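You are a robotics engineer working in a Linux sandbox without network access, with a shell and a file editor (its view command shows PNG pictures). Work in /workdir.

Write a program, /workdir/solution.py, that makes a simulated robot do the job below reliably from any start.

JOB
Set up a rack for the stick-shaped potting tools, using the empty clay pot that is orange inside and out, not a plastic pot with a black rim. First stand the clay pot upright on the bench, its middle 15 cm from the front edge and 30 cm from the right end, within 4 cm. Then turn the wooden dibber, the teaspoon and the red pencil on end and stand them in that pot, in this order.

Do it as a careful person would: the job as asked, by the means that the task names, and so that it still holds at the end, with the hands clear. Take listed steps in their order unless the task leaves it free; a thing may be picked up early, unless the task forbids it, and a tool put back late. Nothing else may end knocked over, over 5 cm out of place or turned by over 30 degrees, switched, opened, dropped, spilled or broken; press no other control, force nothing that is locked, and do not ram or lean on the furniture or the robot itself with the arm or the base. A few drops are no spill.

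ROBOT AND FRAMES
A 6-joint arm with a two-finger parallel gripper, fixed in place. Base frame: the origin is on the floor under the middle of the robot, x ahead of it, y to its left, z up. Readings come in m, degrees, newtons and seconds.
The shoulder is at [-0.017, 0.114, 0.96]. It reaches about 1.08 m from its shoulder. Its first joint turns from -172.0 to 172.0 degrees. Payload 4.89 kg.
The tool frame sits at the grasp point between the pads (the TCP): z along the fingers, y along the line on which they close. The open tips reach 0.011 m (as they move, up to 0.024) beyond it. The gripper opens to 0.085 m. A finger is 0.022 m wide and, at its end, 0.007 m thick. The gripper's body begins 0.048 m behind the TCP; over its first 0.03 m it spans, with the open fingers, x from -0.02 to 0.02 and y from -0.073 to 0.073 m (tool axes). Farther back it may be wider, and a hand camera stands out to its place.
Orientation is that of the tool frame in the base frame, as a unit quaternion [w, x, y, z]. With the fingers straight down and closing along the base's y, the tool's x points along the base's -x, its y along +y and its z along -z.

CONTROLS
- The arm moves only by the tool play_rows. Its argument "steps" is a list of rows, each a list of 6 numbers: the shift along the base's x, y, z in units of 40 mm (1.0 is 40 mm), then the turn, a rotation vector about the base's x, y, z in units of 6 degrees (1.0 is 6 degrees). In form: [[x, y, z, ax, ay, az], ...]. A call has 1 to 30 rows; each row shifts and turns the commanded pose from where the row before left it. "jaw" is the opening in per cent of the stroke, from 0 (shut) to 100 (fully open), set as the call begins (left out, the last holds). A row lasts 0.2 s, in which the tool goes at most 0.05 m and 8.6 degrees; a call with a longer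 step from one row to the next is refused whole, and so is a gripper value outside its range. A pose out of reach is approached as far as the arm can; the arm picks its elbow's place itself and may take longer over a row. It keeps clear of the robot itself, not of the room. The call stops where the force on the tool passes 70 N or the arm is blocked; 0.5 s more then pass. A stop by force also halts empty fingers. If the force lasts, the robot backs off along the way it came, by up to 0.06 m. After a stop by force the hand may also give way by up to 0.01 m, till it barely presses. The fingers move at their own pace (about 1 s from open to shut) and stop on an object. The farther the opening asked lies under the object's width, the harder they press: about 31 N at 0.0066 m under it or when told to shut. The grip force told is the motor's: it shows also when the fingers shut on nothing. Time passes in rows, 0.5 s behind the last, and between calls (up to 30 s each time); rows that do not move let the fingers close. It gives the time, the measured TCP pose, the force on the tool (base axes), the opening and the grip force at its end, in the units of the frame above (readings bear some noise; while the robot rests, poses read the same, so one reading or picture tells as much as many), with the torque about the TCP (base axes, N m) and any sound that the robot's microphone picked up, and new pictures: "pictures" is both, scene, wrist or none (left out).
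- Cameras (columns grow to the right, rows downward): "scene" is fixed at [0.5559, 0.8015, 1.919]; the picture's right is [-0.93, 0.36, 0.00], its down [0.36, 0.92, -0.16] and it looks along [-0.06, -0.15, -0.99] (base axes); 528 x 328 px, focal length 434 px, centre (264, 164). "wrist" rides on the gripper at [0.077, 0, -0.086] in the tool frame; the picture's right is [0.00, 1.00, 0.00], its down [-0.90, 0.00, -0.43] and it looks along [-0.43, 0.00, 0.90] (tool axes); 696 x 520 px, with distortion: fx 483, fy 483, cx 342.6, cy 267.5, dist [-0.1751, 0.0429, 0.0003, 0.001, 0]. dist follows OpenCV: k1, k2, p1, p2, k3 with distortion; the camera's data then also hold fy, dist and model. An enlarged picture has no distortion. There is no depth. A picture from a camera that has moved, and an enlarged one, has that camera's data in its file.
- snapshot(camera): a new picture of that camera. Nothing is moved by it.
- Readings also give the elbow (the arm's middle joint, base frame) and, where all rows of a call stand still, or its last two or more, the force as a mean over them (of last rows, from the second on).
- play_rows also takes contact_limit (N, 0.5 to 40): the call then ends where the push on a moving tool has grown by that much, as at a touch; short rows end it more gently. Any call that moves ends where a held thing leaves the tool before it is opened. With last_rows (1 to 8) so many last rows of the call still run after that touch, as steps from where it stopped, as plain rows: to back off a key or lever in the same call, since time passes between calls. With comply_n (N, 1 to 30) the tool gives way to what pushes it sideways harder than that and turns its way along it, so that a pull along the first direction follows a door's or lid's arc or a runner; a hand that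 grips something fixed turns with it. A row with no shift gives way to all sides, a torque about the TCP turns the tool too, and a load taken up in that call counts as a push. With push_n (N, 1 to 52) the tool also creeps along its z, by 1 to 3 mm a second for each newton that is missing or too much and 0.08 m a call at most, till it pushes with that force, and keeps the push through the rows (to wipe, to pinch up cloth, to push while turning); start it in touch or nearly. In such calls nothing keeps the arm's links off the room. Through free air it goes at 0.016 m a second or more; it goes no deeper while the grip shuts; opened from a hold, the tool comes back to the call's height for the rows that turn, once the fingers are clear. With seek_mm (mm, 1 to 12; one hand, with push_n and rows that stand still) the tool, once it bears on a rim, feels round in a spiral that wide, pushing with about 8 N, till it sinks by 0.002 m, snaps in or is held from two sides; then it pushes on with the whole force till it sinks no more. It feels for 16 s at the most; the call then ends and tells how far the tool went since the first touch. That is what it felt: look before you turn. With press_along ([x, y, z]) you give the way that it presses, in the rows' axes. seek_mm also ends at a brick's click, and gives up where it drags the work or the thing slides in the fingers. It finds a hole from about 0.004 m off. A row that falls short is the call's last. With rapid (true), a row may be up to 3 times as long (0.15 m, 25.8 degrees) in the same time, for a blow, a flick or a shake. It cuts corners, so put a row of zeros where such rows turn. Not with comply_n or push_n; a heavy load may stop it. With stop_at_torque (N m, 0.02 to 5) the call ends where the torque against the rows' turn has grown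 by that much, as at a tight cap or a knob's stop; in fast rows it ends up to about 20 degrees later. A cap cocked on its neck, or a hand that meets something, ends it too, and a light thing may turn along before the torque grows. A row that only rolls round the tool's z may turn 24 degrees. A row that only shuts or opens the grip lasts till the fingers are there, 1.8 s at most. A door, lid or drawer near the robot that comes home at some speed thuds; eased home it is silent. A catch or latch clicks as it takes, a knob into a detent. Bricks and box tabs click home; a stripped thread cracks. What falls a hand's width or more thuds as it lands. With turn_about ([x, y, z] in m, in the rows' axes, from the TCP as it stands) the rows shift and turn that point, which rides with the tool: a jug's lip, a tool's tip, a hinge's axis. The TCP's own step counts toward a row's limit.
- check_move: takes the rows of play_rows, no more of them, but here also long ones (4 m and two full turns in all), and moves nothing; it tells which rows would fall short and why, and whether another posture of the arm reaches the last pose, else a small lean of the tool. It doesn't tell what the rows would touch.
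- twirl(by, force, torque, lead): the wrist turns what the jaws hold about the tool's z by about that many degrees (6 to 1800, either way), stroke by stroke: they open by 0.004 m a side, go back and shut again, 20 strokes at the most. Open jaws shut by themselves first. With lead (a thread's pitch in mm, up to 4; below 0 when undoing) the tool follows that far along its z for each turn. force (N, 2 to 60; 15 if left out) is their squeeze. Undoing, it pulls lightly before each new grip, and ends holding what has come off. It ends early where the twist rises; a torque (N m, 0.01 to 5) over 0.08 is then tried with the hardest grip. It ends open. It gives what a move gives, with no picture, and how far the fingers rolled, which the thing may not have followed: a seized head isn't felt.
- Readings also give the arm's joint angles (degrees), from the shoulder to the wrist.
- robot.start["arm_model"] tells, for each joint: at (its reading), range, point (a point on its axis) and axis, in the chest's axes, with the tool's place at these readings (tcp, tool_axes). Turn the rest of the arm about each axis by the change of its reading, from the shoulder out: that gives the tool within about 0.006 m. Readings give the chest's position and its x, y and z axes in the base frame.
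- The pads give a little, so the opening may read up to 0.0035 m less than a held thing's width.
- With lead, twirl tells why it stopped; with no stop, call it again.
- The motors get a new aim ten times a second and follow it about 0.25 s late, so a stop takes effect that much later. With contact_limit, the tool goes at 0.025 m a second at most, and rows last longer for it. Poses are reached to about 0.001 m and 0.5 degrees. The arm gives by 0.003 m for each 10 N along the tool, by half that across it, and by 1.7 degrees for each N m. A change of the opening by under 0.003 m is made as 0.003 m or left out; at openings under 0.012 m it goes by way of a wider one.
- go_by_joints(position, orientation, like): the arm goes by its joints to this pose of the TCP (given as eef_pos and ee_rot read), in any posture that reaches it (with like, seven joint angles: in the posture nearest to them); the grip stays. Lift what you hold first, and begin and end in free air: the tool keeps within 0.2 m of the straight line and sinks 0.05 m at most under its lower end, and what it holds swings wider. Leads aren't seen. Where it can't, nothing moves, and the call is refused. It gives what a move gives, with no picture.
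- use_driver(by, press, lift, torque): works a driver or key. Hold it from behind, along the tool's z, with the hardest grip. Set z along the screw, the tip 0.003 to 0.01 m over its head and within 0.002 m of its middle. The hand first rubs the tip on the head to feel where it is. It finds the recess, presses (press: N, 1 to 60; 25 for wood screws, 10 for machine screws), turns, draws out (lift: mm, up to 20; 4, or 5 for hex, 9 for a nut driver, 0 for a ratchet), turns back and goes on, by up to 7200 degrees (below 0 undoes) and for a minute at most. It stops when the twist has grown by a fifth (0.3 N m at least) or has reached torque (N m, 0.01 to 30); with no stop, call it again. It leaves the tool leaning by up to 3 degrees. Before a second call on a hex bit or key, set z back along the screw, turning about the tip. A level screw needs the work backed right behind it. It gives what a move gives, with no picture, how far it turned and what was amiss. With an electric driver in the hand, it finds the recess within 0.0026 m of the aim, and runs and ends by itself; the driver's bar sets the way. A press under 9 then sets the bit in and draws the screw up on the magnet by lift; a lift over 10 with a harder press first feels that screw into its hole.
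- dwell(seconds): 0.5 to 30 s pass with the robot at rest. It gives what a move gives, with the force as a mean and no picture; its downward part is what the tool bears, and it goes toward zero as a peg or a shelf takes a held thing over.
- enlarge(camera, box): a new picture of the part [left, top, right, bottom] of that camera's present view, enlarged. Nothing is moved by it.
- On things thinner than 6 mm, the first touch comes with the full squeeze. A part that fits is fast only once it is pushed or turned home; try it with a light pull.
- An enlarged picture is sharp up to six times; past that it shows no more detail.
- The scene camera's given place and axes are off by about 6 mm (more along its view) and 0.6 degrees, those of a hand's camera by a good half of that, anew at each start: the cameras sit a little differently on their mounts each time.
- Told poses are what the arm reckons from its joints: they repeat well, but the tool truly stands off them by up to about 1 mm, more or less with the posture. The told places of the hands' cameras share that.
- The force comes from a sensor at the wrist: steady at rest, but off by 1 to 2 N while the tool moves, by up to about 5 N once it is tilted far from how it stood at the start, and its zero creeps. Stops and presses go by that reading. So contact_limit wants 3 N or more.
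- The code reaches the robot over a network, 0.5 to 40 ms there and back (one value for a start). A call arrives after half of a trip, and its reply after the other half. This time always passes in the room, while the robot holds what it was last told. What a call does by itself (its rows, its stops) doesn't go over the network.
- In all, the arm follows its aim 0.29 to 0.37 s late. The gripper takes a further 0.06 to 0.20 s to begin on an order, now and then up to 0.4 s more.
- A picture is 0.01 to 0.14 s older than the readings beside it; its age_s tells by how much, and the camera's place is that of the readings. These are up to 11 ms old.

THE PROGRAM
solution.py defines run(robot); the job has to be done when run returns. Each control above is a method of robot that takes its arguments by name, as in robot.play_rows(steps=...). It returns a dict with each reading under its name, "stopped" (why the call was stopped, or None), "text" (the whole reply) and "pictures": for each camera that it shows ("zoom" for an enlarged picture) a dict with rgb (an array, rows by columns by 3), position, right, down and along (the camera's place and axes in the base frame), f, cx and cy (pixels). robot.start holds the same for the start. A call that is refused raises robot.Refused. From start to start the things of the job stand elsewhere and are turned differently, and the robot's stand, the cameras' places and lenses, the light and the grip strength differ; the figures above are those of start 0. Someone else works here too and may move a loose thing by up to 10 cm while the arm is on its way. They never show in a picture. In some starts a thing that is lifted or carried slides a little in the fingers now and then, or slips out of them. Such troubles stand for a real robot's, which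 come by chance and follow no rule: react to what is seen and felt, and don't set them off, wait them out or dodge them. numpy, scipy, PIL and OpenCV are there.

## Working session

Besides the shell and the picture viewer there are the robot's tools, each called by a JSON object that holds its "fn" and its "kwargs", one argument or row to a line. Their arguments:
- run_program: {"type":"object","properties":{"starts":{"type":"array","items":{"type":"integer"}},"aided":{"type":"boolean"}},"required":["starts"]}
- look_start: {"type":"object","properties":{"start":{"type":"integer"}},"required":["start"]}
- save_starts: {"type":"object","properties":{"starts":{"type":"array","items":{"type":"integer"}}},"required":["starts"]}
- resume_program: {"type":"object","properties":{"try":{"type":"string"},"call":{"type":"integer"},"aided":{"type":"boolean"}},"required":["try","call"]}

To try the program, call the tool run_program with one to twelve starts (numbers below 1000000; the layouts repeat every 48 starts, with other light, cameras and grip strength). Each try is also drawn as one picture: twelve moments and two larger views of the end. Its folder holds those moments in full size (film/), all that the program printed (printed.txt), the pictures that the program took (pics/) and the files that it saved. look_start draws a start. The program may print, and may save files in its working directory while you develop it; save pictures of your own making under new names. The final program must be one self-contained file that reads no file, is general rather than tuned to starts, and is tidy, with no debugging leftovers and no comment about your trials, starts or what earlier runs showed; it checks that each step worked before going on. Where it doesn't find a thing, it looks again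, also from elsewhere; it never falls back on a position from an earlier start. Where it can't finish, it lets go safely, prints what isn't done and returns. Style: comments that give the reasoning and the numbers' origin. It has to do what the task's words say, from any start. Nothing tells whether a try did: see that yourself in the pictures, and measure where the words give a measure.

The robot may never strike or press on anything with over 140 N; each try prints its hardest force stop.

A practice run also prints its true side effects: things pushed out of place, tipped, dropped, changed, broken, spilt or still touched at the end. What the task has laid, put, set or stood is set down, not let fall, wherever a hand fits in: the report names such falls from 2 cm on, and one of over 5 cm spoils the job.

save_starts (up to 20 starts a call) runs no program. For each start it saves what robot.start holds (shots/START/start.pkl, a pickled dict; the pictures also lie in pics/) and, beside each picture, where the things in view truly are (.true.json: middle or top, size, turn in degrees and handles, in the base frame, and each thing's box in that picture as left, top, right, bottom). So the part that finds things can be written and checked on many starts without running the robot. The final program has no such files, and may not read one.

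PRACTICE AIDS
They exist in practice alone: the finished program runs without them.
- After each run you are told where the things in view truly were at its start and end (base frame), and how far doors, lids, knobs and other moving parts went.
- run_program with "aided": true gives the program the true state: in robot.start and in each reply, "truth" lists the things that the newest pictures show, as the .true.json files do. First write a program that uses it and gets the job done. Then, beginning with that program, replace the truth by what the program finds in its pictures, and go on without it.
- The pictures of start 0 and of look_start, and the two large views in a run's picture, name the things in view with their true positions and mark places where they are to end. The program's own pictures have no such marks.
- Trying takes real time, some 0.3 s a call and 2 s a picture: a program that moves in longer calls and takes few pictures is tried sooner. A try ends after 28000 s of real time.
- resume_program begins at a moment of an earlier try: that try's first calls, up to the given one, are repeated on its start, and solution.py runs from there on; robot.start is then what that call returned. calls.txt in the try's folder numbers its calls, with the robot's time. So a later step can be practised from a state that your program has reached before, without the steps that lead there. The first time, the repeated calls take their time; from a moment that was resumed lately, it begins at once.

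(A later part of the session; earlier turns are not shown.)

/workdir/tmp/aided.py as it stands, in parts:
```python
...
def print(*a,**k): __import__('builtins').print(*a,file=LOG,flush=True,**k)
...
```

```bash
cd /workdir && cat src/30_things.py src/50_plan.py
```

```text
# ---------------------------------------------------------------------------------------------
# The bench and the things on it. Sizes are read from enlarged pictures of them.
# ---------------------------------------------------------------------------------------------

BENCH_HEIGHT = 0.80                    # a work bench's height; it is felt before anything is moved
GOAL_LEFT, GOAL_BACK = 0.30, 0.15      # the pot's place, from the right end and the front edge

POT_HEIGHT, POT_FLOOR = 0.100, 0.006
POT_OUTER, POT_INNER = 0.055, 0.0505   # radii of the rim
POT_LEAN = 4.0                         # of the collar, outward
# The middle of the pot's 0.005 m wall as (radius, height): the taper, the ledge, the collar.
POT_WALL = np.array([[0.0325, 0.004], [0.0455, 0.073], [0.0515, 0.076], [0.0528, 0.0975]])


class Bench:
    """The bench top, by its front right corner and the way from the front edge to the back."""

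    def __init__(self, corner, back):
        self.corner = np.array(corner, float)
        self.axes = np.array([np.cross(UP, back), back, UP])
        self.left, self.back, self.top = self.axes[0], self.axes[1], self.corner[2]

    def point(self, left, back, up=0.0):
        return self.corner + np.stack(np.broadcast_arrays(left, back, up), axis=-1) @ self.axes

    def local(self, points):
        """(left of the right end, back from the front edge, above the top) of the points."""
        return np.moveaxis((points - self.corner) @ self.axes.T, -1, 0)

    def distance(self, points):
        """From the bench, taken to run on to the right and to carry handles 0.04 m in front."""
        _, back, up = self.local(points)
        return block_distance(-0.04 - back, up)

    def clutter_distance(self, points):
        """From the crowded back of the bench: tall things (a mister, plant pots) stand from
        0.36 m back, low ones (a saucer, a socket) from 0.29 m back near the right end."""
        left, back, up = self.local(points)
        return np.minimum(block_distance(0.36 - back, up - 0.20),
                          block_distance(0.29 - back, up - 0.07, left - 0.33))


def block_distance(*beyond):
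    """Signed distance from a block, given how far a point lies beyond each of its faces."""
    beyond = np.stack(beyond, axis=-1)
    return norm(np.maximum(beyond, 0)) + np.minimum(beyond.max(axis=-1), 0)


def pot_distance(points, pot):
    """From the wall of the pot whose foot's middle is at pot."""
    flat = np.stack([norm((points - pot)[..., :2]), (points - pot)[..., 2]], axis=-1)
    return np.min([segment_distance(flat, a, b)[0] for a, b in zip(POT_WALL, POT_WALL[1:])],
                  axis=0) - 0.0025


class Kind:
    """A kind of stick. Places along it count from its butt toward its point (or bowl).

    shape: rows of (place, half width, height of its middle as it lies), in mm.
    holds: rows of (place in mm, cost) at which it may be held to stand it on its far end.
    grips: places in mm at which it may be held just to move it on the bench."""

    def __init__(self, name, shape, holds, grips):
        self.name = name
        self.shape = np.array(shape, float).T / 1000
        self.holds = [(place / 1000, cost) for place, cost in holds]
        self.grips = np.array(grips) / 1000
        self.length = self.shape[0, -1]
        self.places = np.linspace(0, self.length, 21)
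        self.radii = self.radius(self.places)

    def radius(self, place):
        return np.interp(place, self.shape[0], self.shape[1])

    def height(self, place):
        return np.interp(place, self.shape[0], self.shape[2])


DIBBER = Kind("wooden dibber",
              [(0, 6, 14), (3, 8.5, 14), (12, 11.3, 13), (30, 11.5, 12), (48, 11, 11),
               (56, 9, 10.5), (62, 8.3, 10), (70, 9.2, 10), (95, 8.5, 8.5), (111, 7.2, 7.2),
               (120, 6, 6.5), (130, 4, 6), (140, 2, 5)],
              holds=[(20, 0.0), (30, 0.5), (112, 2.0)], grips=[28, 42, 80, 100])
SPOON = Kind("teaspoon",
             [(0, 3, 2), (3, 4.7, 1.5), (20, 4.5, 1.5), (50, 3.2, 6), (80, 1.8, 12), (88, 2, 13),
              (92, 6, 11), (100, 12, 10), (113, 14.5, 10), (128, 11.5, 10), (137, 5, 11),
              (140, 1, 11)],
             holds=[(42, 0.0), (52, 0.0)], grips=[42, 60])
PENCIL = Kind("red pencil", [(0, 3.7, 3.7), (158, 3.7, 3.7), (172, 0.8, 3.7)],
              holds=[(42, 0.2), (56, 0.3), (116, 0.2), (130, 0.0)],
              grips=[20, 50, 86, 120, 145])


class Stick:
    """A stick as a row of balls from its butt to its point."""

    def __init__(self, kind, line):
        self.kind, self.line = kind, line
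        self.middle = line[len(line) // 2]
        self.yaw = atan2(*(line[-1] - line[0])[1::-1])

    @classmethod
    def lying(cls, kind, spot, yaw):
        """The stick whose middle lies over this spot of the bench top."""
        return cls(kind, lying_line(kind, spot, yaw))

    def distance(self, points):
        gap, share = segment_distance(points, self.line[0], self.line[-1])
        return gap - self.kind.radius(share * self.kind.length)


def lying_line(kind, spot, yaw):
    along = (kind.places - kind.length / 2)[:, None] * heading(yaw)[..., None, :]
    return spot[..., None, :] + along + kind.height(kind.places)[:, None] * UP


class World:
    """What is known of the bench: where the pot stands and where each stick lies or stands."""

    def __init__(self, bench):
        self.bench = bench
        self.pot = None
        self.sticks = {}

    def distance(self, points, radii, skip=()):
        """The least room between balls and the things; skip holds kinds, "pot", "bench" or
        "clutter" to leave out."""
        gaps = [stick.distance(points) for kind, stick in self.sticks.items() if kind not in skip]
        if "bench" not in skip:
            gaps.append(self.bench.distance(points))
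        if "clutter" not in skip:
            gaps.append(self.bench.clutter_distance(points))
        if self.pot is not None and "pot" not in skip:
            gaps.append(pot_distance(points, self.pot))
        return np.min(np.min(gaps + [np.ones(points.shape[:-1])], axis=0) - radii, axis=-1)


# ---------------------------------------------------------------------------------------------
# Planning: every choice is a search over poses that the arm reaches with room to spare
# ---------------------------------------------------------------------------------------------

HOVER = 0.04        # the hand comes down on a thing, and leaves it, over this height
ROOM = 0.007        # least room kept beside things: what the hand camera may be off by, and more
RIM_GAP = 0.032     # the opening with which the fingers pass either side of the pot's wall
TOWARD = 0.016
RELEASE = 0.010     # how much wider than a stick the fingers open in the pot


class Pose:
    """A planned pose of the TCP with its joint angles, its cost and what else belongs to it."""

    def __init__(self, p, R, q, cost, **more):
        self.p, self.R, self.q, self.cost = p, R, q, cost
        self.__dict__.update(more)


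def cheapest(count, cost, **fields):
    """Poses from stacked fields, for the count lowest finite costs."""
    return [Pose(cost=cost[i], **{name: values[i] for name, values in fields.items()})
            for i in np.argsort(cost)[:count] if np.isfinite(cost[i])]


def shortfall(value, wanted):
    """0 where a value is all that is wanted, rising to 1 where it is nothing."""
    return np.clip(1 - value / wanted, 0, None)


def strain(q, start):
    """The cost of a posture: the joints' way there, and an elbow that is nearly straight."""
    return np.abs(q - start) @ [0.002, 0.002, 0.002, 0.004, 0.004, 0.003] + shortfall(q[..., 2], 25)


class Planner:
    def __init__(self, arm, world):
        self.arm, self.world = arm, world

    def room(self, q, gap, fingers_skip=(), skip=()):
        """The least room round the arm and hand; the fingers may be let near more things."""
        fingers, body = self.arm.balls(q, gap)
        return np.minimum(self.world.distance(*fingers, skip=(*skip, *fingers_skip)),
                          self.world.distance(*body, skip=skip))

    def sweep(self, p, R, gap, shifts, fingers_skip=(), skip=()):
        """Joint angles at the poses, and the least room over these shifts of them (-1 where one
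        is out of reach). Poses that have failed are not looked at again."""
        q, ok = self.arm.joints(p, R)
        room = np.where(ok, 1.0, -1.0)
        for shift in shifts:
            live = np.flatnonzero(room > 0)
            there, ok = self.arm.joints((p + shift)[live], R[live])
            ok &= np.abs(there - q[live])[:, 5] < 90
            room[live] = np.where(ok, np.minimum(room[live],
                                                 self.room(there, gap, fingers_skip, skip)), -1.0)
        return q, room

    def route(self, start, goal, gap, load=None, skip=()):
        """Joint angles to pass from start to goal, or None. Raising the shoulder lifts the hand
        nearly straight up, so it is raised as far as it takes to pass over everything.
        load is (centres in the tool frame, radii) of what the hand holds."""
        def room(q):
            least = self.room(q, gap, skip=skip)
            if load is None:
                return least
            p, R = self.arm.pose(q)
            held = p[..., None, :] + apply(R[..., None, :, :], load[0])
            return np.minimum(least, self.world.distance(held, load[1], skip=skip))

        ends = room(np.array([start, goal]))
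        best, best_lack = None, -0.012
        for up, down in sorted(itertools.product((0, 4, 8, 13, 19, 26), repeat=2), key=sum):
            corners = np.array([start, start, goal, goal], float)
            corners[1:3, 1] -= (up, down)
            path = np.concatenate([np.linspace(a, b, 2 + int(np.abs(b - a).max() / 1.5))
                                   for a, b in zip(corners, corners[1:])])
            # 0.025 m of room on the way; near the ends, which may be tight, it has to grow.
            tcp = self.arm.pose(path)[0]
            wanted = np.minimum(0.025, np.minimum(ends[0] + 0.2 * norm(tcp - tcp[0]),
                                                  ends[1] + 0.2 * norm(tcp - tcp[-1])))
            lack = np.min(room(path) - wanted)
            if lack > -0.002:
                return path
            if lack > best_lack:
                best, best_lack = path, lack
        return best

    def view(self, point, start, gap, camera, distance=0.30, side=None):
        """A pose from which the hand camera looks as steeply as it can down on the point, with
        the point above the fingers in the picture. side asks for a look from that heading."""
        slant, bearing, spin = combos(np.arange(0.0, 46, 7.5), np.arange(0.0, 360, 30),
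                                      np.arange(0.0, 360, 15))
        sight = -mix(UP, heading(bearing), slant)
        across = unit(np.cross(sight, heading(spin)))
        # The fingers hide the picture's lower third, so aim 7 degrees above its middle.
        aim = mix(camera.along, -camera.down, np.float64(7))
        R = frame(across, sight) @ frame(camera.right, aim).T
        p = point - distance * sight - apply(R, camera.position)
        q, room = self.sweep(p, R, gap, [0 * UP])
        cost = strain(q, start) + (slant / 25) ** 2
        if side is not None:
            cost += 8 * norm(sight + mix(UP, heading(side), np.float64(25)))
        return next(iter(cheapest(1, np.where(room > 0.03, cost, np.inf), p=p, R=R, q=q)), None)

    def rim_grasps(self, goal, start):
        """Ways to pinch the pot's collar (the pot is wider than the hand opens), each with the
        pose that sets the pot down at the goal."""
        bearing, tilt, side, turn = combos(np.arange(0.0, 360, 15), np.arange(-40.0, 41, 10),
                                           [1, -1], [0.0, -25, 25])
        out = heading(bearing)
        wall = mix(UP, out, np.float64(POT_LEAN))
        R = frame(side[:, None] * mix(out, -UP, np.float64(POT_LEAN)),
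                  mix(-wall, np.cross(UP, out), tilt))
        # The lowest corner of the pads goes 0.021 m down the collar, which is 0.026 m high.
        corner = cos(tilt) * tip_length(0.0) + np.abs(sin(tilt)) * PAD_HALF
        hold = ((POT_OUTER + POT_INNER) / 2 * out + POT_HEIGHT * UP + (corner - 0.021)[:, None] * wall
                - (0.014 * sin(tilt))[:, None] * np.cross(UP, out))
        spin = Rotation.from_rotvec(turn[:, None] * UP, degrees=True).as_matrix()
        p, p_down, R_down = self.world.pot + hold, goal + apply(spin, hold), spin @ R
        q, room = self.sweep(p, R, RIM_GAP, [0 * UP, (HOVER + 0.02) * UP], skip=["pot"])
        q_down, room_down = self.sweep(p_down, R_down, RIM_GAP, [0 * UP, (HOVER + 0.02) * UP],
                                       skip=["pot"])
        room = np.minimum(room, room_down)
        cost = (strain(q, start) + 2 * strain(q_down, q) + (tilt / 20) ** 2 + np.abs(turn) / 50
                + 2 * shortfall(room, 0.03))
        ok = (room > ROOM) & (np.abs(q - q_down)[:, 5] < 90)
        return cheapest(5, np.where(ok, cost, np.inf), p=p, R=R, q=q, p_down=p_down, R_down=R_down,
                        q_down=q_down)

    def stick_grasps(self, stick, place, tilts, skews, start, count):
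        """Ways to pinch a lying stick at a place along it, with the fingertips on the bench.

        tilt leans the fingers along the stick, toward its point. skew sets the pads askew to it:
        it swings into line as they shut, which brings a far stick lying crosswise in reach."""
        kind, top = stick.kind, self.world.bench.top
        tilt, skew, side = combos(np.array(tilts, float), np.array(skews, float), [1, -1])
        width, height = 2 * kind.radius(place), kind.height(place)
        gap = min(STROKE, (width + 0.022 * sin(np.abs(skew).max())) / cos(np.abs(skew).max())
                  + 0.024)
        ahead = heading(stick.yaw + skew)
        R = frame(side[:, None] * np.cross(UP, ahead), mix(-UP, ahead, tilt))
        # The stick crosses the pads' lowest corner: put the middle of that chord on the place.
        depth = tip_depth(R, width)
        inward = PAD_HALF - np.minimum(height / np.maximum(np.abs(sin(tilt)), 1e-3), 2 * PAD_HALF) / 2
        lead = (depth - height) * sin(tilt) / cos(tilt) - np.sign(tilt) * inward / cos(tilt)
        spot = stick.middle + (place - kind.length / 2) * heading(stick.yaw)
        spot[2] = top
        p = spot - lead[:, None] * ahead + depth[:, None] * UP
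        q, room = self.sweep(p, R, gap, [0 * UP, HOVER * UP], ["bench", "clutter", kind])
        line = lying_line(kind, spot - (place - kind.length / 2) * ahead, stick.yaw + skew)
        room = np.minimum(room, 0.01 + self.world.distance(line, kind.radii, ["bench", kind]))
        cost = (strain(q, start) + 2 * shortfall(room, 0.02) + (tilt / 35) ** 2
                + np.abs(skew) / 10)
        return cheapest(count, np.where(room > ROOM, cost, np.inf), p=p, R=R, q=q, skew=skew,
                        held=np.einsum("nji,nkj->nki", R, line - p[:, None]), tilt=tilt,
                        gap=np.full(len(p), gap), place=np.full(len(p), place))

    def stances(self, kind, point_down):
        """Ways for a stick to stand in the pot, clear of those in it: (foot, way up, cost).

        It stands with its foot near the middle of the floor, where it leans least without
        sliding, and its shaft just short of the rim, so that it hardly tips when let go."""
        pot, order = self.world.pot, slice(None, None, -1 if point_down else 1)
        bearing, toward, aside, short = combos(np.arange(0.0, 360, 15), TOWARD + np.array([-0.008, -0.004, 0]),
                                               [-0.008, 0, 0.008], [0.002, 0.006, 0.011, 0.017])
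        out = heading(bearing)
        foot = pot + toward[:, None] * out + aside[:, None] * np.cross(UP, out) + POT_FLOOR * UP
        radii = kind.radii[order]
        at_rim = np.interp(POT_HEIGHT, kind.places, radii)
        up = unit(pot + (POT_INNER - at_rim - short)[:, None] * out + POT_HEIGHT * UP - foot)
        line = foot[:, None] + kind.places[:, None] * up[:, None]
        wall = np.min(pot_distance(line[:, :12], pot) - radii[:12], axis=-1)
        others = np.min([self.world.distance(line + lift * UP, radii, ["bench", "pot", kind])
                         for lift in np.arange(0, 0.13, 0.015)], axis=0)
        cost = (120 * short + 100 * np.abs(aside) + 150 * (TOWARD - toward)
                + 2 * shortfall(wall, 0.002) + 1.5 * shortfall(others, 0.008)
                + 8 * shortfall(dot(up, out), sin(8.0)))
        keep = np.argsort(cost - 100 * short)[:320]
        return foot[keep], up[keep], cost[keep]

    def stand(self, kind, held, place, start):
        """The best pose that stands a stick in the pot, held at a place as the line held (tool
        frame), or None. The hand comes straight down and leaves backward along its fingers."""
        point_down = place < kind.length / 2
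        line = held[::-1] if point_down else held
        axis = unit(line[-1] - line[0])
        foot, up, cost = self.stances(kind, point_down)
        which, spin = combos(np.arange(len(foot)), np.arange(0.0, 360, 15))
        foot, up, cost = foot[which], up[which], cost[which]
        R = (frame(unit(np.cross(up, heading(spin))), up)
             @ frame(unit(np.cross(axis, np.cross([0, 1, 0], axis))), axis).T)
        p = foot - apply(R, line[0])
        rise = max([POT_HEIGHT] + [stick.line[:, 2].max() - self.world.bench.top
                                   for other, stick in self.world.sticks.items()
                                   if other is not kind]) + 0.015
        gap = 2 * kind.radius(place) + RELEASE
        shifts = [-0.004 * UP, 0.015 * UP, -0.02 * R[..., 2], 0.035 * UP,
                  -0.04 * R[..., 2] + 0.01 * UP, 0.06 * UP, rise * UP]
        q, room = self.sweep(p, R, gap, shifts, skip=[kind])
        cost = (cost + strain(q, start) + 4 * shortfall(room, 0.012)
                + 2 * shortfall(-R[:, 2, 2], 0.6))
        best = cheapest(1, np.where(room > 0.003, cost, np.inf), p=p, R=R, q=q, room=room,
                        rise=np.full(len(p), rise), gap=np.full(len(p), gap))
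        return next(iter(best), None)

    def direct_grasp(self, stick, start):
        """The best grasp from which the stick can be stood in the pot at once, or None."""
        kind, grasps = stick.kind, []
        for place, cost in kind.holds:
            # Fingers that lean toward the future foot need not come down level at the pot.
            toward = 1 if place < kind.length / 2 else -1
            for grasp in self.stick_grasps(stick, place, toward * np.arange(-10, 41, 10),
                                           [-10, 0, 10], start, 6):
                grasp.cost += cost - toward * grasp.tilt / 40
                grasps.append(grasp)
        best = None
        for grasp in sorted(grasps, key=lambda g: g.cost)[:10]:
            if best is not None and grasp.cost + 1.0 > best.cost:
                break
            stand = self.stand(kind, grasp.held, grasp.place, grasp.q)
            if stand is not None:
                grasp.cost += stand.cost
                if best is None or grasp.cost < best.cost:
                    best = grasp
        return best

    def fetch_grasp(self, stick, start):
        """The best grasp of any sort, to move a stick that lies badly, or None."""
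        kind, grasps = stick.kind, []
        for place, skew in itertools.product(kind.grips, (0, 15, 25, 35, 45, 55)):
            grasps += self.stick_grasps(stick, place, np.arange(-55, 56, 5), [-skew, skew], start, 1)
        return min(grasps, key=lambda g: g.cost, default=None)

    def lay_down(self, kind, grasp, keep_free):
        """Where to lay a fetched stick: on the open bench well in reach, clear of the spot
        keep_free, with its point (or bowl) away from the robot."""
        bench = self.world.bench
        left, back, turn = combos(np.arange(0.10, 1.0, 0.04), [0.10, 0.13, 0.16],
                                  np.arange(-180.0, 180, 15))
        R = Rotation.from_rotvec(turn[:, None] * UP, degrees=True).as_matrix() @ grasp.R
        line = apply(R[:, None], grasp.held)
        p = bench.point(left, back) - line[:, len(grasp.held) // 2]
        p[:, 2] = grasp.p[2]
        line = line + p[:, None]
        q, room = self.sweep(p, R, grasp.gap, [0 * UP, HOVER * UP], ["bench"], [kind])
        free = np.minimum(self.world.distance(line, kind.radii, ["bench", kind]),
                          norm((line - keep_free)[..., :2]).min(axis=-1) - POT_OUTER)
        outward = unit((p - self.arm.base) * [1, 1, 0])
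        cost = (strain(q, grasp.q) + 2 * shortfall(room, 0.02) + 4 * shortfall(free, 0.09)
                + 1.5 * (1 - dot(unit(line[:, -1] - line[:, 0]), outward)) + 3 * norm(p - grasp.p)
                + 20 * np.maximum(norm((p - self.arm.base)[:, :2]) - 0.87, 0))
        inside = np.min(bench.local(line)[:2], axis=(0, 2)) > 0.025
        ok = (room > ROOM) & (free > 0.02) & inside & (np.abs(q - grasp.q)[:, 5] < 200)
        return next(iter(cheapest(1, np.where(ok, cost, np.inf), p=p, R=R, q=q, line=line)), None)
```

```bash
cd /workdir && cat src/60_move.py tmp/aided.py tmp/util.py tmp/mont.py tmp/sheet.py
```

```text
# ---------------------------------------------------------------------------------------------
# Moving
# ---------------------------------------------------------------------------------------------

class Trouble(Exception):
    """A step did not work; the message says what was seen or felt."""


class Driver:
    """Turns poses and joint paths into rows, and keeps the newest readings."""

    def __init__(self, robot, arm):
        self.robot, self.arm = robot, arm
        self.read(robot.start)

    def read(self, reply):
        self.reply = reply
        self.p = np.array(reply["eef_pos"], float)
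        self.R = Rotation.from_quat(np.roll(reply["ee_rot"], -1)).as_matrix()
        self.q = self.arm.joints(self.p, self.R)[0]
        self.gap = reply["finger_gap"]

    def play(self, places, turns, **options):
        """One row to each pose. Gives why the robot stopped short, or None."""
        for first in range(0, len(places), 30):
            p = np.concatenate([[self.p], places[first:first + 30]])
            R = np.concatenate([[self.R], turns[first:first + 30]])
            turn = Rotation.from_matrix(R[1:] @ np.swapaxes(R[:-1], 1, 2)).as_rotvec(degrees=True)
            rows = np.hstack([np.diff(p, axis=0) / 0.04, turn / 6.0])
            self.read(self.robot.play_rows(steps=rows.tolist(), **options))
            if self.reply["stopped"]:
                return self.reply["stopped"]
        return None

    def run(self, p, R, pace):
        """Go through closely spaced poses, easing in and out. At pace 1 a row is 0.04 m or 7
        degrees, safely under the 0.05 m and 8.6 degrees allowed."""
        turns = Rotation.from_matrix(R)
        turned = np.degrees((turns[1:] * turns[:-1].inv()).magnitude())
        effort = np.maximum(norm(np.diff(p, axis=0)) / 0.04, turned / 7.0) / pace + 1e-6
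        done = np.concatenate([[0.0], np.cumsum(effort)])
        count = int(done[-1]) + 3
        speed = np.minimum(1.0, np.minimum(np.arange(1, count + 1), np.arange(count, 0, -1)) / 3)
        marks = np.minimum(np.cumsum(speed) / speed.sum(), 1.0) * done[-1]
        stopped = self.play(np.stack([np.interp(marks, done, axis) for axis in p.T], axis=-1),
                            Slerp(done, turns)(marks).as_matrix())
        if stopped:
            raise Trouble(stopped)

    def follow(self, path, pace=1.0):
        self.run(*self.arm.pose(path), pace)

    def line(self, p, R=None, pace=0.4):
        self.run(np.array([self.p, p]), np.array([self.R, self.R if R is None else R]), pace)

    def feel(self, p, R, force=4.0):
        """Go straight toward a pose till something is touched; gives whether it was. 4 N is well
        over the 1 to 2 N by which the sensor strays on the move."""
        share = np.linspace(0, 1, 2 + int(norm(p - self.p) / 0.004))[1:]
        stopped = self.play(self.p + share[:, None] * (p - self.p), np.array([R] * len(share)),
                            contact_limit=force)
        if stopped and "changed by as much" not in stopped:
            raise Trouble(stopped)
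        return bool(stopped)

    def grip(self, gap):
        """Set the opening (0 shuts on whatever is there), and wait for the fingers."""
        self.read(self.robot.play_rows(steps=[[0.0] * 6], jaw=min(100.0, 100 * gap / STROKE)))

    def picture(self, camera, box=None):
        if box is None:
            return self.robot.snapshot(camera=camera)["pictures"][camera]
        return self.robot.enlarge(camera=camera, box=box)["pictures"]["zoom"]


import pickle, types
LOG=open('log.txt','w')
def print(*a,**k): __import__('builtins').print(*a,file=LOG,flush=True,**k)
NAMES={DIBBER:'wooden dibber',SPOON:'teaspoon',PENCIL:'pencil'}
class Job:
    def __init__(s,robot):
        s.robot=robot; s.arm=Arm(robot.start); s.d=Driver(robot,s.arm); s.log=[]
        s.T={t['name']:t for t in robot.start['truth']}
        back=heading(45.); b=np.array(s.T['potting bench']['top'])+0.9*heading(-45.)-0.13*back
        s.w=World(Bench(b,back)); s.P=Planner(s.arm,s.w); s.update()
        c=robot.start['pictures']['wrist']; R=s.d.R
        s.cam=types.SimpleNamespace(position=R.T@(c['position']-s.d.p),right=R.T@c['right'],down=R.T@c['down'],along=R.T@c['along'])
    def update(s):
        s.w.pot=np.array(s.T['clay pot']['centre'][:2]+[0.8])
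        for k,n in NAMES.items():
            t=s.T[n]; c=np.array(t['centre'])
            if c[2]<0.83: s.w.sticks[k]=Stick.lying(k,np.array([c[0],c[1],0.8]),t['yaw'])
    def look(s,tag,cam='wrist',box=None):
        r=s.robot.snapshot(camera=cam) if box is None else s.robot.enlarge(camera=cam,box=box)
        s.T.update({t['name']:t for t in r['truth']}); s.update()
        s.log.append(dict(tag=tag,pic=list(r['pictures'].values())[0],truth=dict(s.T),p=s.d.p,R=s.d.R,gap=s.d.gap))
    def zoom(s,tag,c,half=0.24):
        cam=s.robot.start['pictures']['scene']; d=c-cam['position']; z=d@cam['along']
        u=cam['cx']+cam['f']*d@cam['right']/z; v=cam['cy']+cam['f']*d@cam['down']/z; w=half*cam['f']/z
        s.look(tag,'scene',[int(max(0,u-w)),int(max(0,v-w*.62)),int(min(528,u+w)),int(min(328,v+w*.62))])
    def show(s,tag,n):
        t=s.T[n]
        if tag in('stood','open','in','over','end') and n!='clay pot':
            L=t['size'][0]; a=t['foot_top_z']; w=t['size'][2]*0.9; hgt=a[1]-a[0]
            ls=np.arange(0,90,.5); lean=ls[np.argmin(np.abs(L*cos(ls)+w*sin(ls)-hgt)+(ls<6))]
            if n!='pencil': lean=abs(90-t['tilt'])
            elif tag!='over': lean=np.degrees(np.arccos(min(1,(t['centre'][2]-0.8065)/(L/2))))
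            print('      lean~',round(lean),'rel',(np.array(t['centre'][:2])-s.w.pot[:2]).round(3),end=' ')
        print(f"{s.d.reply['t']:.0f}s",tag,n,t['centre'],'yaw',t['yaw'],'tilt',t['tilt'],t['foot_top_z'],'gap',s.d.gap,'F',s.d.reply['force'])
    def go(s,q,load=None,skip=(),pace=1.0):
        path=s.P.route(s.d.q,q,s.d.gap,load,skip)
        if path is None: raise Trouble('no route')
        s.d.follow(path,pace)
        e=norm(s.d.p-s.arm.pose(q)[0])
        if e>0.003 or np.abs(s.d.q-q).max()>4: print('   route err',e,s.d.q.round(),q.round())
    def above(s,p,R,h): return s.arm.joints(p+h*UP,R)[0]
    def view(s,tag,pt,**kw):
        v=s.P.view(pt,s.d.q,s.d.gap,s.cam,**kw); s.go(v.q); s.look(tag)
    def pot(s):
        d=s.d; goal=s.w.bench.point(.3,.15)
        s.view('pot',s.w.pot+0.08*UP)
        for i in range(3):
            g=s.P.rim_grasps(goal,d.q)[0]; was=s.w.pot
            d.grip(RIM_GAP); s.go(s.above(g.p,g.R,0.06)); s.look('pot_hover')
            if norm(s.w.pot-was)<0.005: break
            print('pot moved',s.w.pot-was)
        print('touch',d.feel(g.p,g.R)); d.grip(0); s.look('pot_grip'); s.show('gripped','clay pot')
        d.line(g.p+0.015*UP,g.R,0.2); s.look('pot_lift'); s.show('lifted','clay pot')
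        d.line(g.p_down+0.015*UP,g.R_down,0.3); s.look('pot_over'); s.show('over','clay pot')
        print('touch',d.feel(g.p_down-0.01*UP,g.R_down),d.p-g.p_down); d.grip(RIM_GAP)
        d.line(g.p_down+0.06*UP); s.look('pot_done'); s.show('down','clay pot'); print('   goal',goal)
    def pick(s,k,g):
        d=s.d; was=s.w.sticks[k]
        d.grip(g.gap); s.go(s.above(g.p,g.R,HOVER)); s.look('hover '+k.name)
        if norm(s.w.sticks[k].line-was.line).max()>0.006: print('MOVED',s.w.sticks[k].middle-was.middle); return False
        print(f'grasp {k.name} at {g.place} tilt {g.tilt} skew {g.skew} cost {g.cost:.1f} q',g.q.round())
        t=d.feel(g.p-0.008*UP,g.R); print('   touch',t,(d.p-g.p).round(4))
        d.line(d.p+(tip_depth(g.R,2*k.radius(g.place))-tip_depth(g.R,g.gap)+0.0003)*UP,g.R)
        d.grip(0); s.look('grip '+k.name); s.show('gripped',NAMES[k])
        d.line(g.p+HOVER*UP,g.R,0.3); s.look('lift '+k.name); s.show('lifted',NAMES[k]); print('   expect',(d.p+d.R@g.held[10]).round(3))
        del_=s.w.sticks.pop(k,None)
        return d.gap>0.001
    def stick(s,k):
        for i in range(4):
            try: return s.stick1(k)
            except Trouble as e:
                print('TROUBLE',s.d.reply['t'],e,s.d.p,s.d.gap); s.look('dropped')
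                s.d.line(s.d.p+0.03*UP-0.02*s.w.bench.back)
                s.look('scene','scene'); s.show('dropped',NAMES[k])
                if s.T[NAMES[k]]['centre'][2]>0.83 or s.T[NAMES[k]]['centre'][2]<0.78: return
    def stick1(s,k):
        global TOWARD
        TOWARD=RNG.choice([0.012,0.016,0.020]); print('TOWARD',TOWARD)
        d=s.d
        for i in range(4):
            s.view('view '+k.name,s.w.sticks[k].middle)
            d.line(d.p-0.05*s.w.bench.back); s.look('view2 '+k.name)
            g=s.P.direct_grasp(s.w.sticks[k],d.q)
            if g is None or g.cost>9.5:
                f=s.P.fetch_grasp(s.w.sticks[k],d.q); l=s.P.lay_down(k,f,s.w.pot)
                if not s.pick(k,f): continue
                s.go(s.above(l.p,l.R,HOVER),(f.held,k.radii),[k],0.6)
                print('   lay touch',d.feel(l.p-0.008*UP,l.R),d.p-l.p); d.grip(f.gap); d.line(l.p+HOVER*UP); s.look('laid'); s.show('laid',NAMES[k])
                continue
            if not s.pick(k,g): continue
            st=s.P.stand(k,g.held,g.place,d.q)
            s.go(s.above(st.p,st.R,st.rise),(g.held,k.radii),[k],0.7); s.look('over '+k.name); s.zoom('zover',s.w.pot+0.15*UP,0.15); s.show('over',NAMES[k]); print('   expect',(d.p+d.R@g.held[10]).round(3))
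            t=d.feel(st.p-0.012*UP,st.R,3.0); print('   floor touch',t,(d.p-st.p).round(4),'room',st.room, 'q',st.q.round())
            s.look('in '+k.name); s.show('in',NAMES[k])
            d.grip(st.gap); s.look('open'); s.show('open',NAMES[k])
            p=d.p; d.line(p-0.04*d.R[:,2]+0.01*UP,pace=0.2); d.line(d.p+0.05*UP)
            s.w.sticks[k]=Stick(k,st.p+apply(st.R,g.held))
            s.view('inpot '+k.name,s.w.pot+0.08*UP); s.show('stood',NAMES[k]); s.show('','clay pot')
            ln=s.w.sticks[k].line; ft=ln[np.argmin(ln[:,2])]; tp=ln[np.argmax(ln[:,2])]
            print('   planned foot',(ft-s.w.pot)[:2].round(3),round(norm((ft-s.w.pot)[:2]),3),'bearing',atan2(*(tp-ft)[1::-1]).round(),'tool heading',atan2(*st.R[1::-1,2]).round(),s.w.sticks[k].middle.round(3),'lean',np.degrees(np.arccos(abs(unit(s.w.sticks[k].line[-1]-s.w.sticks[k].line[0])[2]))).round())
            return
def run(robot):
    global RNG
    RNG=np.random.default_rng(int(robot.start['eef_pos'][0]*1e4))
    j=Job(robot)
    try:
        for left in (0.12,0.4,0.68,0.96): j.zoom('strip',j.w.bench.point(left,0.15),0.3)
        j.view('corner',j.w.bench.point(0.13,0.10),distance=0.38)
        for i in range(3):
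            try: j.pot(); break
            except Trouble as e: print('TROUBLE',e); j.d.grip(RIM_GAP); j.d.line(j.d.p+0.06*UP); j.look('dropped'); j.show('dropped','clay pot')
        for k in (DIBBER,SPOON,PENCIL): j.stick(k)
        for n in NAMES.values(): j.show('end',n)
    except Trouble as e: print('TROUBLE',e)
    finally: pickle.dump(j.log,open('log.pkl','wb'))
import json,cv2,numpy as np
def loadcam(stem):
    c=json.load(open(stem+'.json'))
    c={k:(np.array(v) if isinstance(v,list) else v) for k,v in c.items()}
    c['rgb']=cv2.imread(stem+'.png')[...,::-1].copy(); return c
def proj(c,P):
    P=P-c['position']; d=P@c['along']; x=(P@c['right'])/d; y=(P@c['down'])/d
    if 'dist' in c:
        k1,k2,p1,p2,k3=c['dist']; r=x*x+y*y; s=1+r*(k1+r*(k2+r*k3))
        x,y=x*s+2*p1*x*y+p2*(r+2*x*x), y*s+p1*(r+2*y*y)+2*p2*x*y
    return c['cx']+c['f']*x, c['cy']+c.get('fy',c['f'])*y
def rect(c,o,a,b,ra,rb,res,grid=None):
    aa,bb=np.meshgrid(np.arange(*ra,res),np.arange(*rb,res))
    u,v=proj(c,np.array(o)+aa[...,None]*np.array(a)+bb[...,None]*np.array(b))
    im=cv2.remap(c['rgb'][...,::-1].copy(),u.astype('f4'),v.astype('f4'),cv2.INTER_CUBIC)
    if grid:
        for x in np.arange(np.ceil(ra[0]/grid)*grid,ra[1],grid):
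            for y in np.arange(np.ceil(rb[0]/grid)*grid,rb[1],grid):
                cv2.circle(im,(int(round((x-ra[0])/res)),int(round((y-rb[0])/res))),3 if abs(x)+abs(y)<1e-6 else 1,(255,0,0),-1)
    return im
import sys, cv2, numpy as np
def mont(files, out, cols=3, scale=1.0, labels=None):
    ims=[cv2.imread(f) if isinstance(f,str) else f for f in files]
    ims=[cv2.resize(i,None,fx=scale,fy=scale,interpolation=cv2.INTER_AREA if scale<1 else cv2.INTER_CUBIC) for i in ims]
    h=max(i.shape[0] for i in ims); w=max(i.shape[1] for i in ims)
    rows=(len(ims)+cols-1)//cols
    M=np.zeros((rows*h,cols*w,3),np.uint8)
    for k,i in enumerate(ims):
        r,c=divmod(k,cols)
        M[r*h:r*h+i.shape[0],c*w:c*w+i.shape[1]]=i
        if labels: 
            cv2.putText(M,str(labels[k]),(c*w+4,r*h+16),0,0.55,(0,0,0),3)
            cv2.putText(M,str(labels[k]),(c*w+4,r*h+16),0,0.55,(0,255,255),1)
    cv2.imwrite(out,M)
import sys,pickle,re; sys.path.insert(0,'tmp')
from mont import mont
L=pickle.load(open(sys.argv[1]+'/log.pkl','rb'))
sel=[l for l in L if re.search(sys.argv[2],l['tag'])]
mont([l['pic']['rgb'][...,::-1].copy() for l in sel],'tmp/a.png',int(sys.argv[3]),float(sys.argv[4]),[l['tag'] for l in sel])
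```

```bash
cd /workdir && cat runs/008_start2/log.txt | cut -c1-200 | head -60; nproc; free -g; python3 -c "import cv2,scipy,numpy,sys; print(cv2.__version__,scipy.__version__,numpy.__version__,sys.version)"
```

```text
touch False
16s gripped clay pot [0.729, 0.728, 0.85] yaw -4.0 tilt 0 [0.8, 0.9] gap 0.0 F [0.3, 0.2, 0.4]
18s lifted clay pot [0.729, 0.728, 0.85] yaw -4.0 tilt 0 [0.8, 0.9] gap 0.0 F [0.3, 0.5, -0.4]
22s over clay pot [0.729, 0.728, 0.85] yaw -4.0 tilt 0 [0.8, 0.9] gap 0.0 F [-0.1, 0.7, 0.0]
touch False [ 0.00024165  0.00016979 -0.00909269]
27s down clay pot [0.729, 0.728, 0.85] yaw -4.0 tilt 0 [0.8, 0.9] gap 0.032 F [0.5, 0.2, -0.2]
   goal [0.7284062  0.58687807 0.8       ]
TOWARD 0.02
grasp wooden dibber at 0.02 tilt 30.0 skew 0.0 cost 2.1 q [ 75.  78.  22. 129.  90.  -0.]
   touch True [-0.0002 -0.0003 -0.0026]
48s gripped wooden dibber [0.212, 1.065, 0.81] yaw 75.0 tilt 4 [0.794, 0.826] gap 0.0227 F [0.9, 2.5, -1.4]
49s lifted wooden dibber [0.211, 1.066, 0.849] yaw 76.0 tilt 4 [0.833, 0.866] gap 0.0227 F [1.1, 2.6, -2.0]
   expect [0.211 1.066 0.849]
TROUBLE 52.7 stopped in row 11: the held thing left the tool; the commanded pose is now the measured one [0.3496 0.9805 0.9241] 0.0
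54s dropped wooden dibber [0.316, 1.066, 0.81] yaw 41.0 tilt 91 [0.794, 0.827] gap 0.0 F [0.6, 2.8, -1.7]
TOWARD 0.016
grasp wooden dibber at 0.028 tilt 50.0 skew 15.0 cost 5.6 q [  74.   87.   14.  150.  104. -168.]
   touch True [-0.0004  0.0009 -0.0022]
80s gripped wooden dibber [0.307, 1.073, 0.811] yaw 56.0 tilt 101 [0.796, 0.826] gap 0.0235 F [2.4, 3.0, -1.3]
TROUBLE 81.8 stopped in row 6: the held thing left the tool; the commanded pose is now the measured one [0.2793 1.0309 0.8625] 0.0
84s dropped wooden dibber [0.307, 1.071, 0.81] yaw 55.0 tilt 91 [0.794, 0.826] gap 0.0 F [3.2, 3.2, -2.0]
TOWARD 0.02
grasp wooden dibber at 0.02 tilt 40.0 skew 10.0 cost 3.6 q [ 72.  82.  18. 140.  94.   5.]
   touch True [ 0.0004 -0.0001 -0.0023]
101s gripped wooden dibber [0.3, 1.077, 0.811] yaw 65.0 tilt 95 [0.795, 0.826] gap 0.0232 F [1.5, 2.7, 0.2]
103s lifted wooden dibber [0.301, 1.077, 0.849] yaw 65.0 tilt 95 [0.832, 0.865] gap 0.0232 F [1.7, 2.8, -1.9]
   expect [0.3   1.075 0.849]
      lean~ 0 rel [0.026 0.015] 112s over wooden dibber [0.755, 0.743, 0.989] yaw -149.0 tilt 90 [0.918, 1.06] gap 0.0227 F [2.9, 1.1, 0.1]
   expect [0.754 0.743 0.991]
   floor touch True [0.0002 0.0006 0.0027] room 0.013846308620131184 q [  41.   68.   30.  136.   97. -171.]
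      lean~ 0 rel [0.026 0.015] 119s in wooden dibber [0.755, 0.743, 0.876] yaw -150.0 tilt 90 [0.805, 0.947] gap 0.0227 F [3.5, 1.3, 1.4]
      lean~ 1 rel [0.029 0.016] 120s open wooden dibber [0.758, 0.744, 0.876] yaw -155.0 tilt 91 [0.805, 0.947] gap 0.0328 F [3.2, 1.3, 0.5]
      lean~ 1 rel [0.029 0.016] 126s stood wooden dibber [0.758, 0.744, 0.876] yaw -155.0 tilt 91 [0.805, 0.947] gap 0.0328 F [2.5, 1.4, -0.1]
126s  clay pot [0.729, 0.728, 0.85] yaw -4.0 tilt 0 [0.8, 0.9] gap 0.0328 F [2.5, 1.4, -0.1]
   planned foot [0.017 0.01 ] 0.02 bearing 30.0 tool heading 30.0 [0.754 0.743 0.876] lean 8.0
TOWARD 0.012
grasp teaspoon at 0.042 tilt 20.0 skew 0.0 cost 6.9 q [  21.   48.   76.  142.   99. -154.]
   touch True [ 0.0001 -0.0003 -0.001 ]
141s gripped teaspoon [0.811, 0.383, 0.807] yaw -6.0 tilt 0 [0.8, 0.814] gap 0.008 F [1.8, -0.1, 1.2]
143s lifted teaspoon [0.811, 0.384, 0.846] yaw -6.0 tilt 1 [0.838, 0.854] gap 0.008 F [1.8, -0.2, 0.6]
   expect [0.811 0.383 0.85 ]
TROUBLE 145.8 stopped in row 11: the held thing left the tool; the commanded pose is now the measured one [0.7943 0.5437 0.9415] 0.0
148s dropped teaspoon [0.815, 0.536, 0.807] yaw -39.0 tilt 5 [0.799, 0.815] gap 0.0 F [2.3, 2.2, -1.2]
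TOWARD 0.012
grasp teaspoon at 0.042 tilt 30.0 skew 0.0 cost 5.7 q [  36.   71.   29.  109.  119. -107.]
   touch True [-0.0001 -0.0001 -0.0009]
163s gripped teaspoon [0.815, 0.536, 0.807] yaw -39.0 tilt 6 [0.799, 0.816] gap 0.008 F [2.2, -1.9, 2.3]
165s lifted teaspoon [0.816, 0.536, 0.847] yaw -38.0 tilt 6 [0.839, 0.856] gap 0.008 F [2.0, -1.8, 1.4]
   expect [0.816 0.536 0.85 ]
      lean~ 8 rel [-0.015  0.02 ] 171s over teaspoon [0.714, 0.748, 1.033] yaw -79.0 tilt 82 [0.963, 1.104] gap 0.008 F [0.4, 4.2, -3.8]
   expect [0.714 0.745 1.035]
   floor touch True [0.0002 0.0003 0.0017] room 0.0067961445975532955 q [ 31.  65.  45. 144.  48. -46.]
      lean~ 8 rel [-0.014  0.02 ] 181s in teaspoon [0.715, 0.748, 0.876] yaw -82.0 tilt 82 [0.805, 0.946] gap 0.008 F [0.7, 4.2, -2.6]
      lean~ 18 rel [-0.011  0.035] 182s open teaspoon [0.718, 0.763, 0.872] yaw -97.0 tilt 72 [0.802, 0.942] gap 0.0168 F [0.6, 4.1, -2.9]
      lean~ 18 rel [-0.011  0.035] 192s stood teaspoon [0.718, 0.763, 0.872] yaw -97.0 tilt 72 [0.802, 0.942] gap 0.0168 F [2.1, 1.4, -0.5]
192s  clay pot [0.729, 0.728, 0.85] yaw -4.0 tilt 0 [0.8, 0.9] gap 0.0168 F [2.1, 1.4, -0.5]
   planned foot [-0.013  0.006] 0.014 bearing 96.0 tool heading 89.0 [0.715 0.745 0.875] lean 12.0
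TOWARD 0.016
grasp red pencil at 0.042 tilt 30.0 skew 0.0 cost 2.1 q [ 53.  55.  65. 137.  65. -54.]
   touch True [ 0.0001 -0.0007 -0.0007]
2
               total        used        free      shared  buff/cache   available
Mem:               3           0           3           0           0           3
Swap:              0           0           0
4.12.0 1.16.1 2.3.5 3.13.15 (main, Aug  5 2026, 12:25:43) [GCC 15.3.0]
```

```bash
cd /workdir && python3 tmp/sheet.py runs/008_start2 'strip|corner|^pot|^view |^hover' 4 0.7
```

```text
(no output)
```

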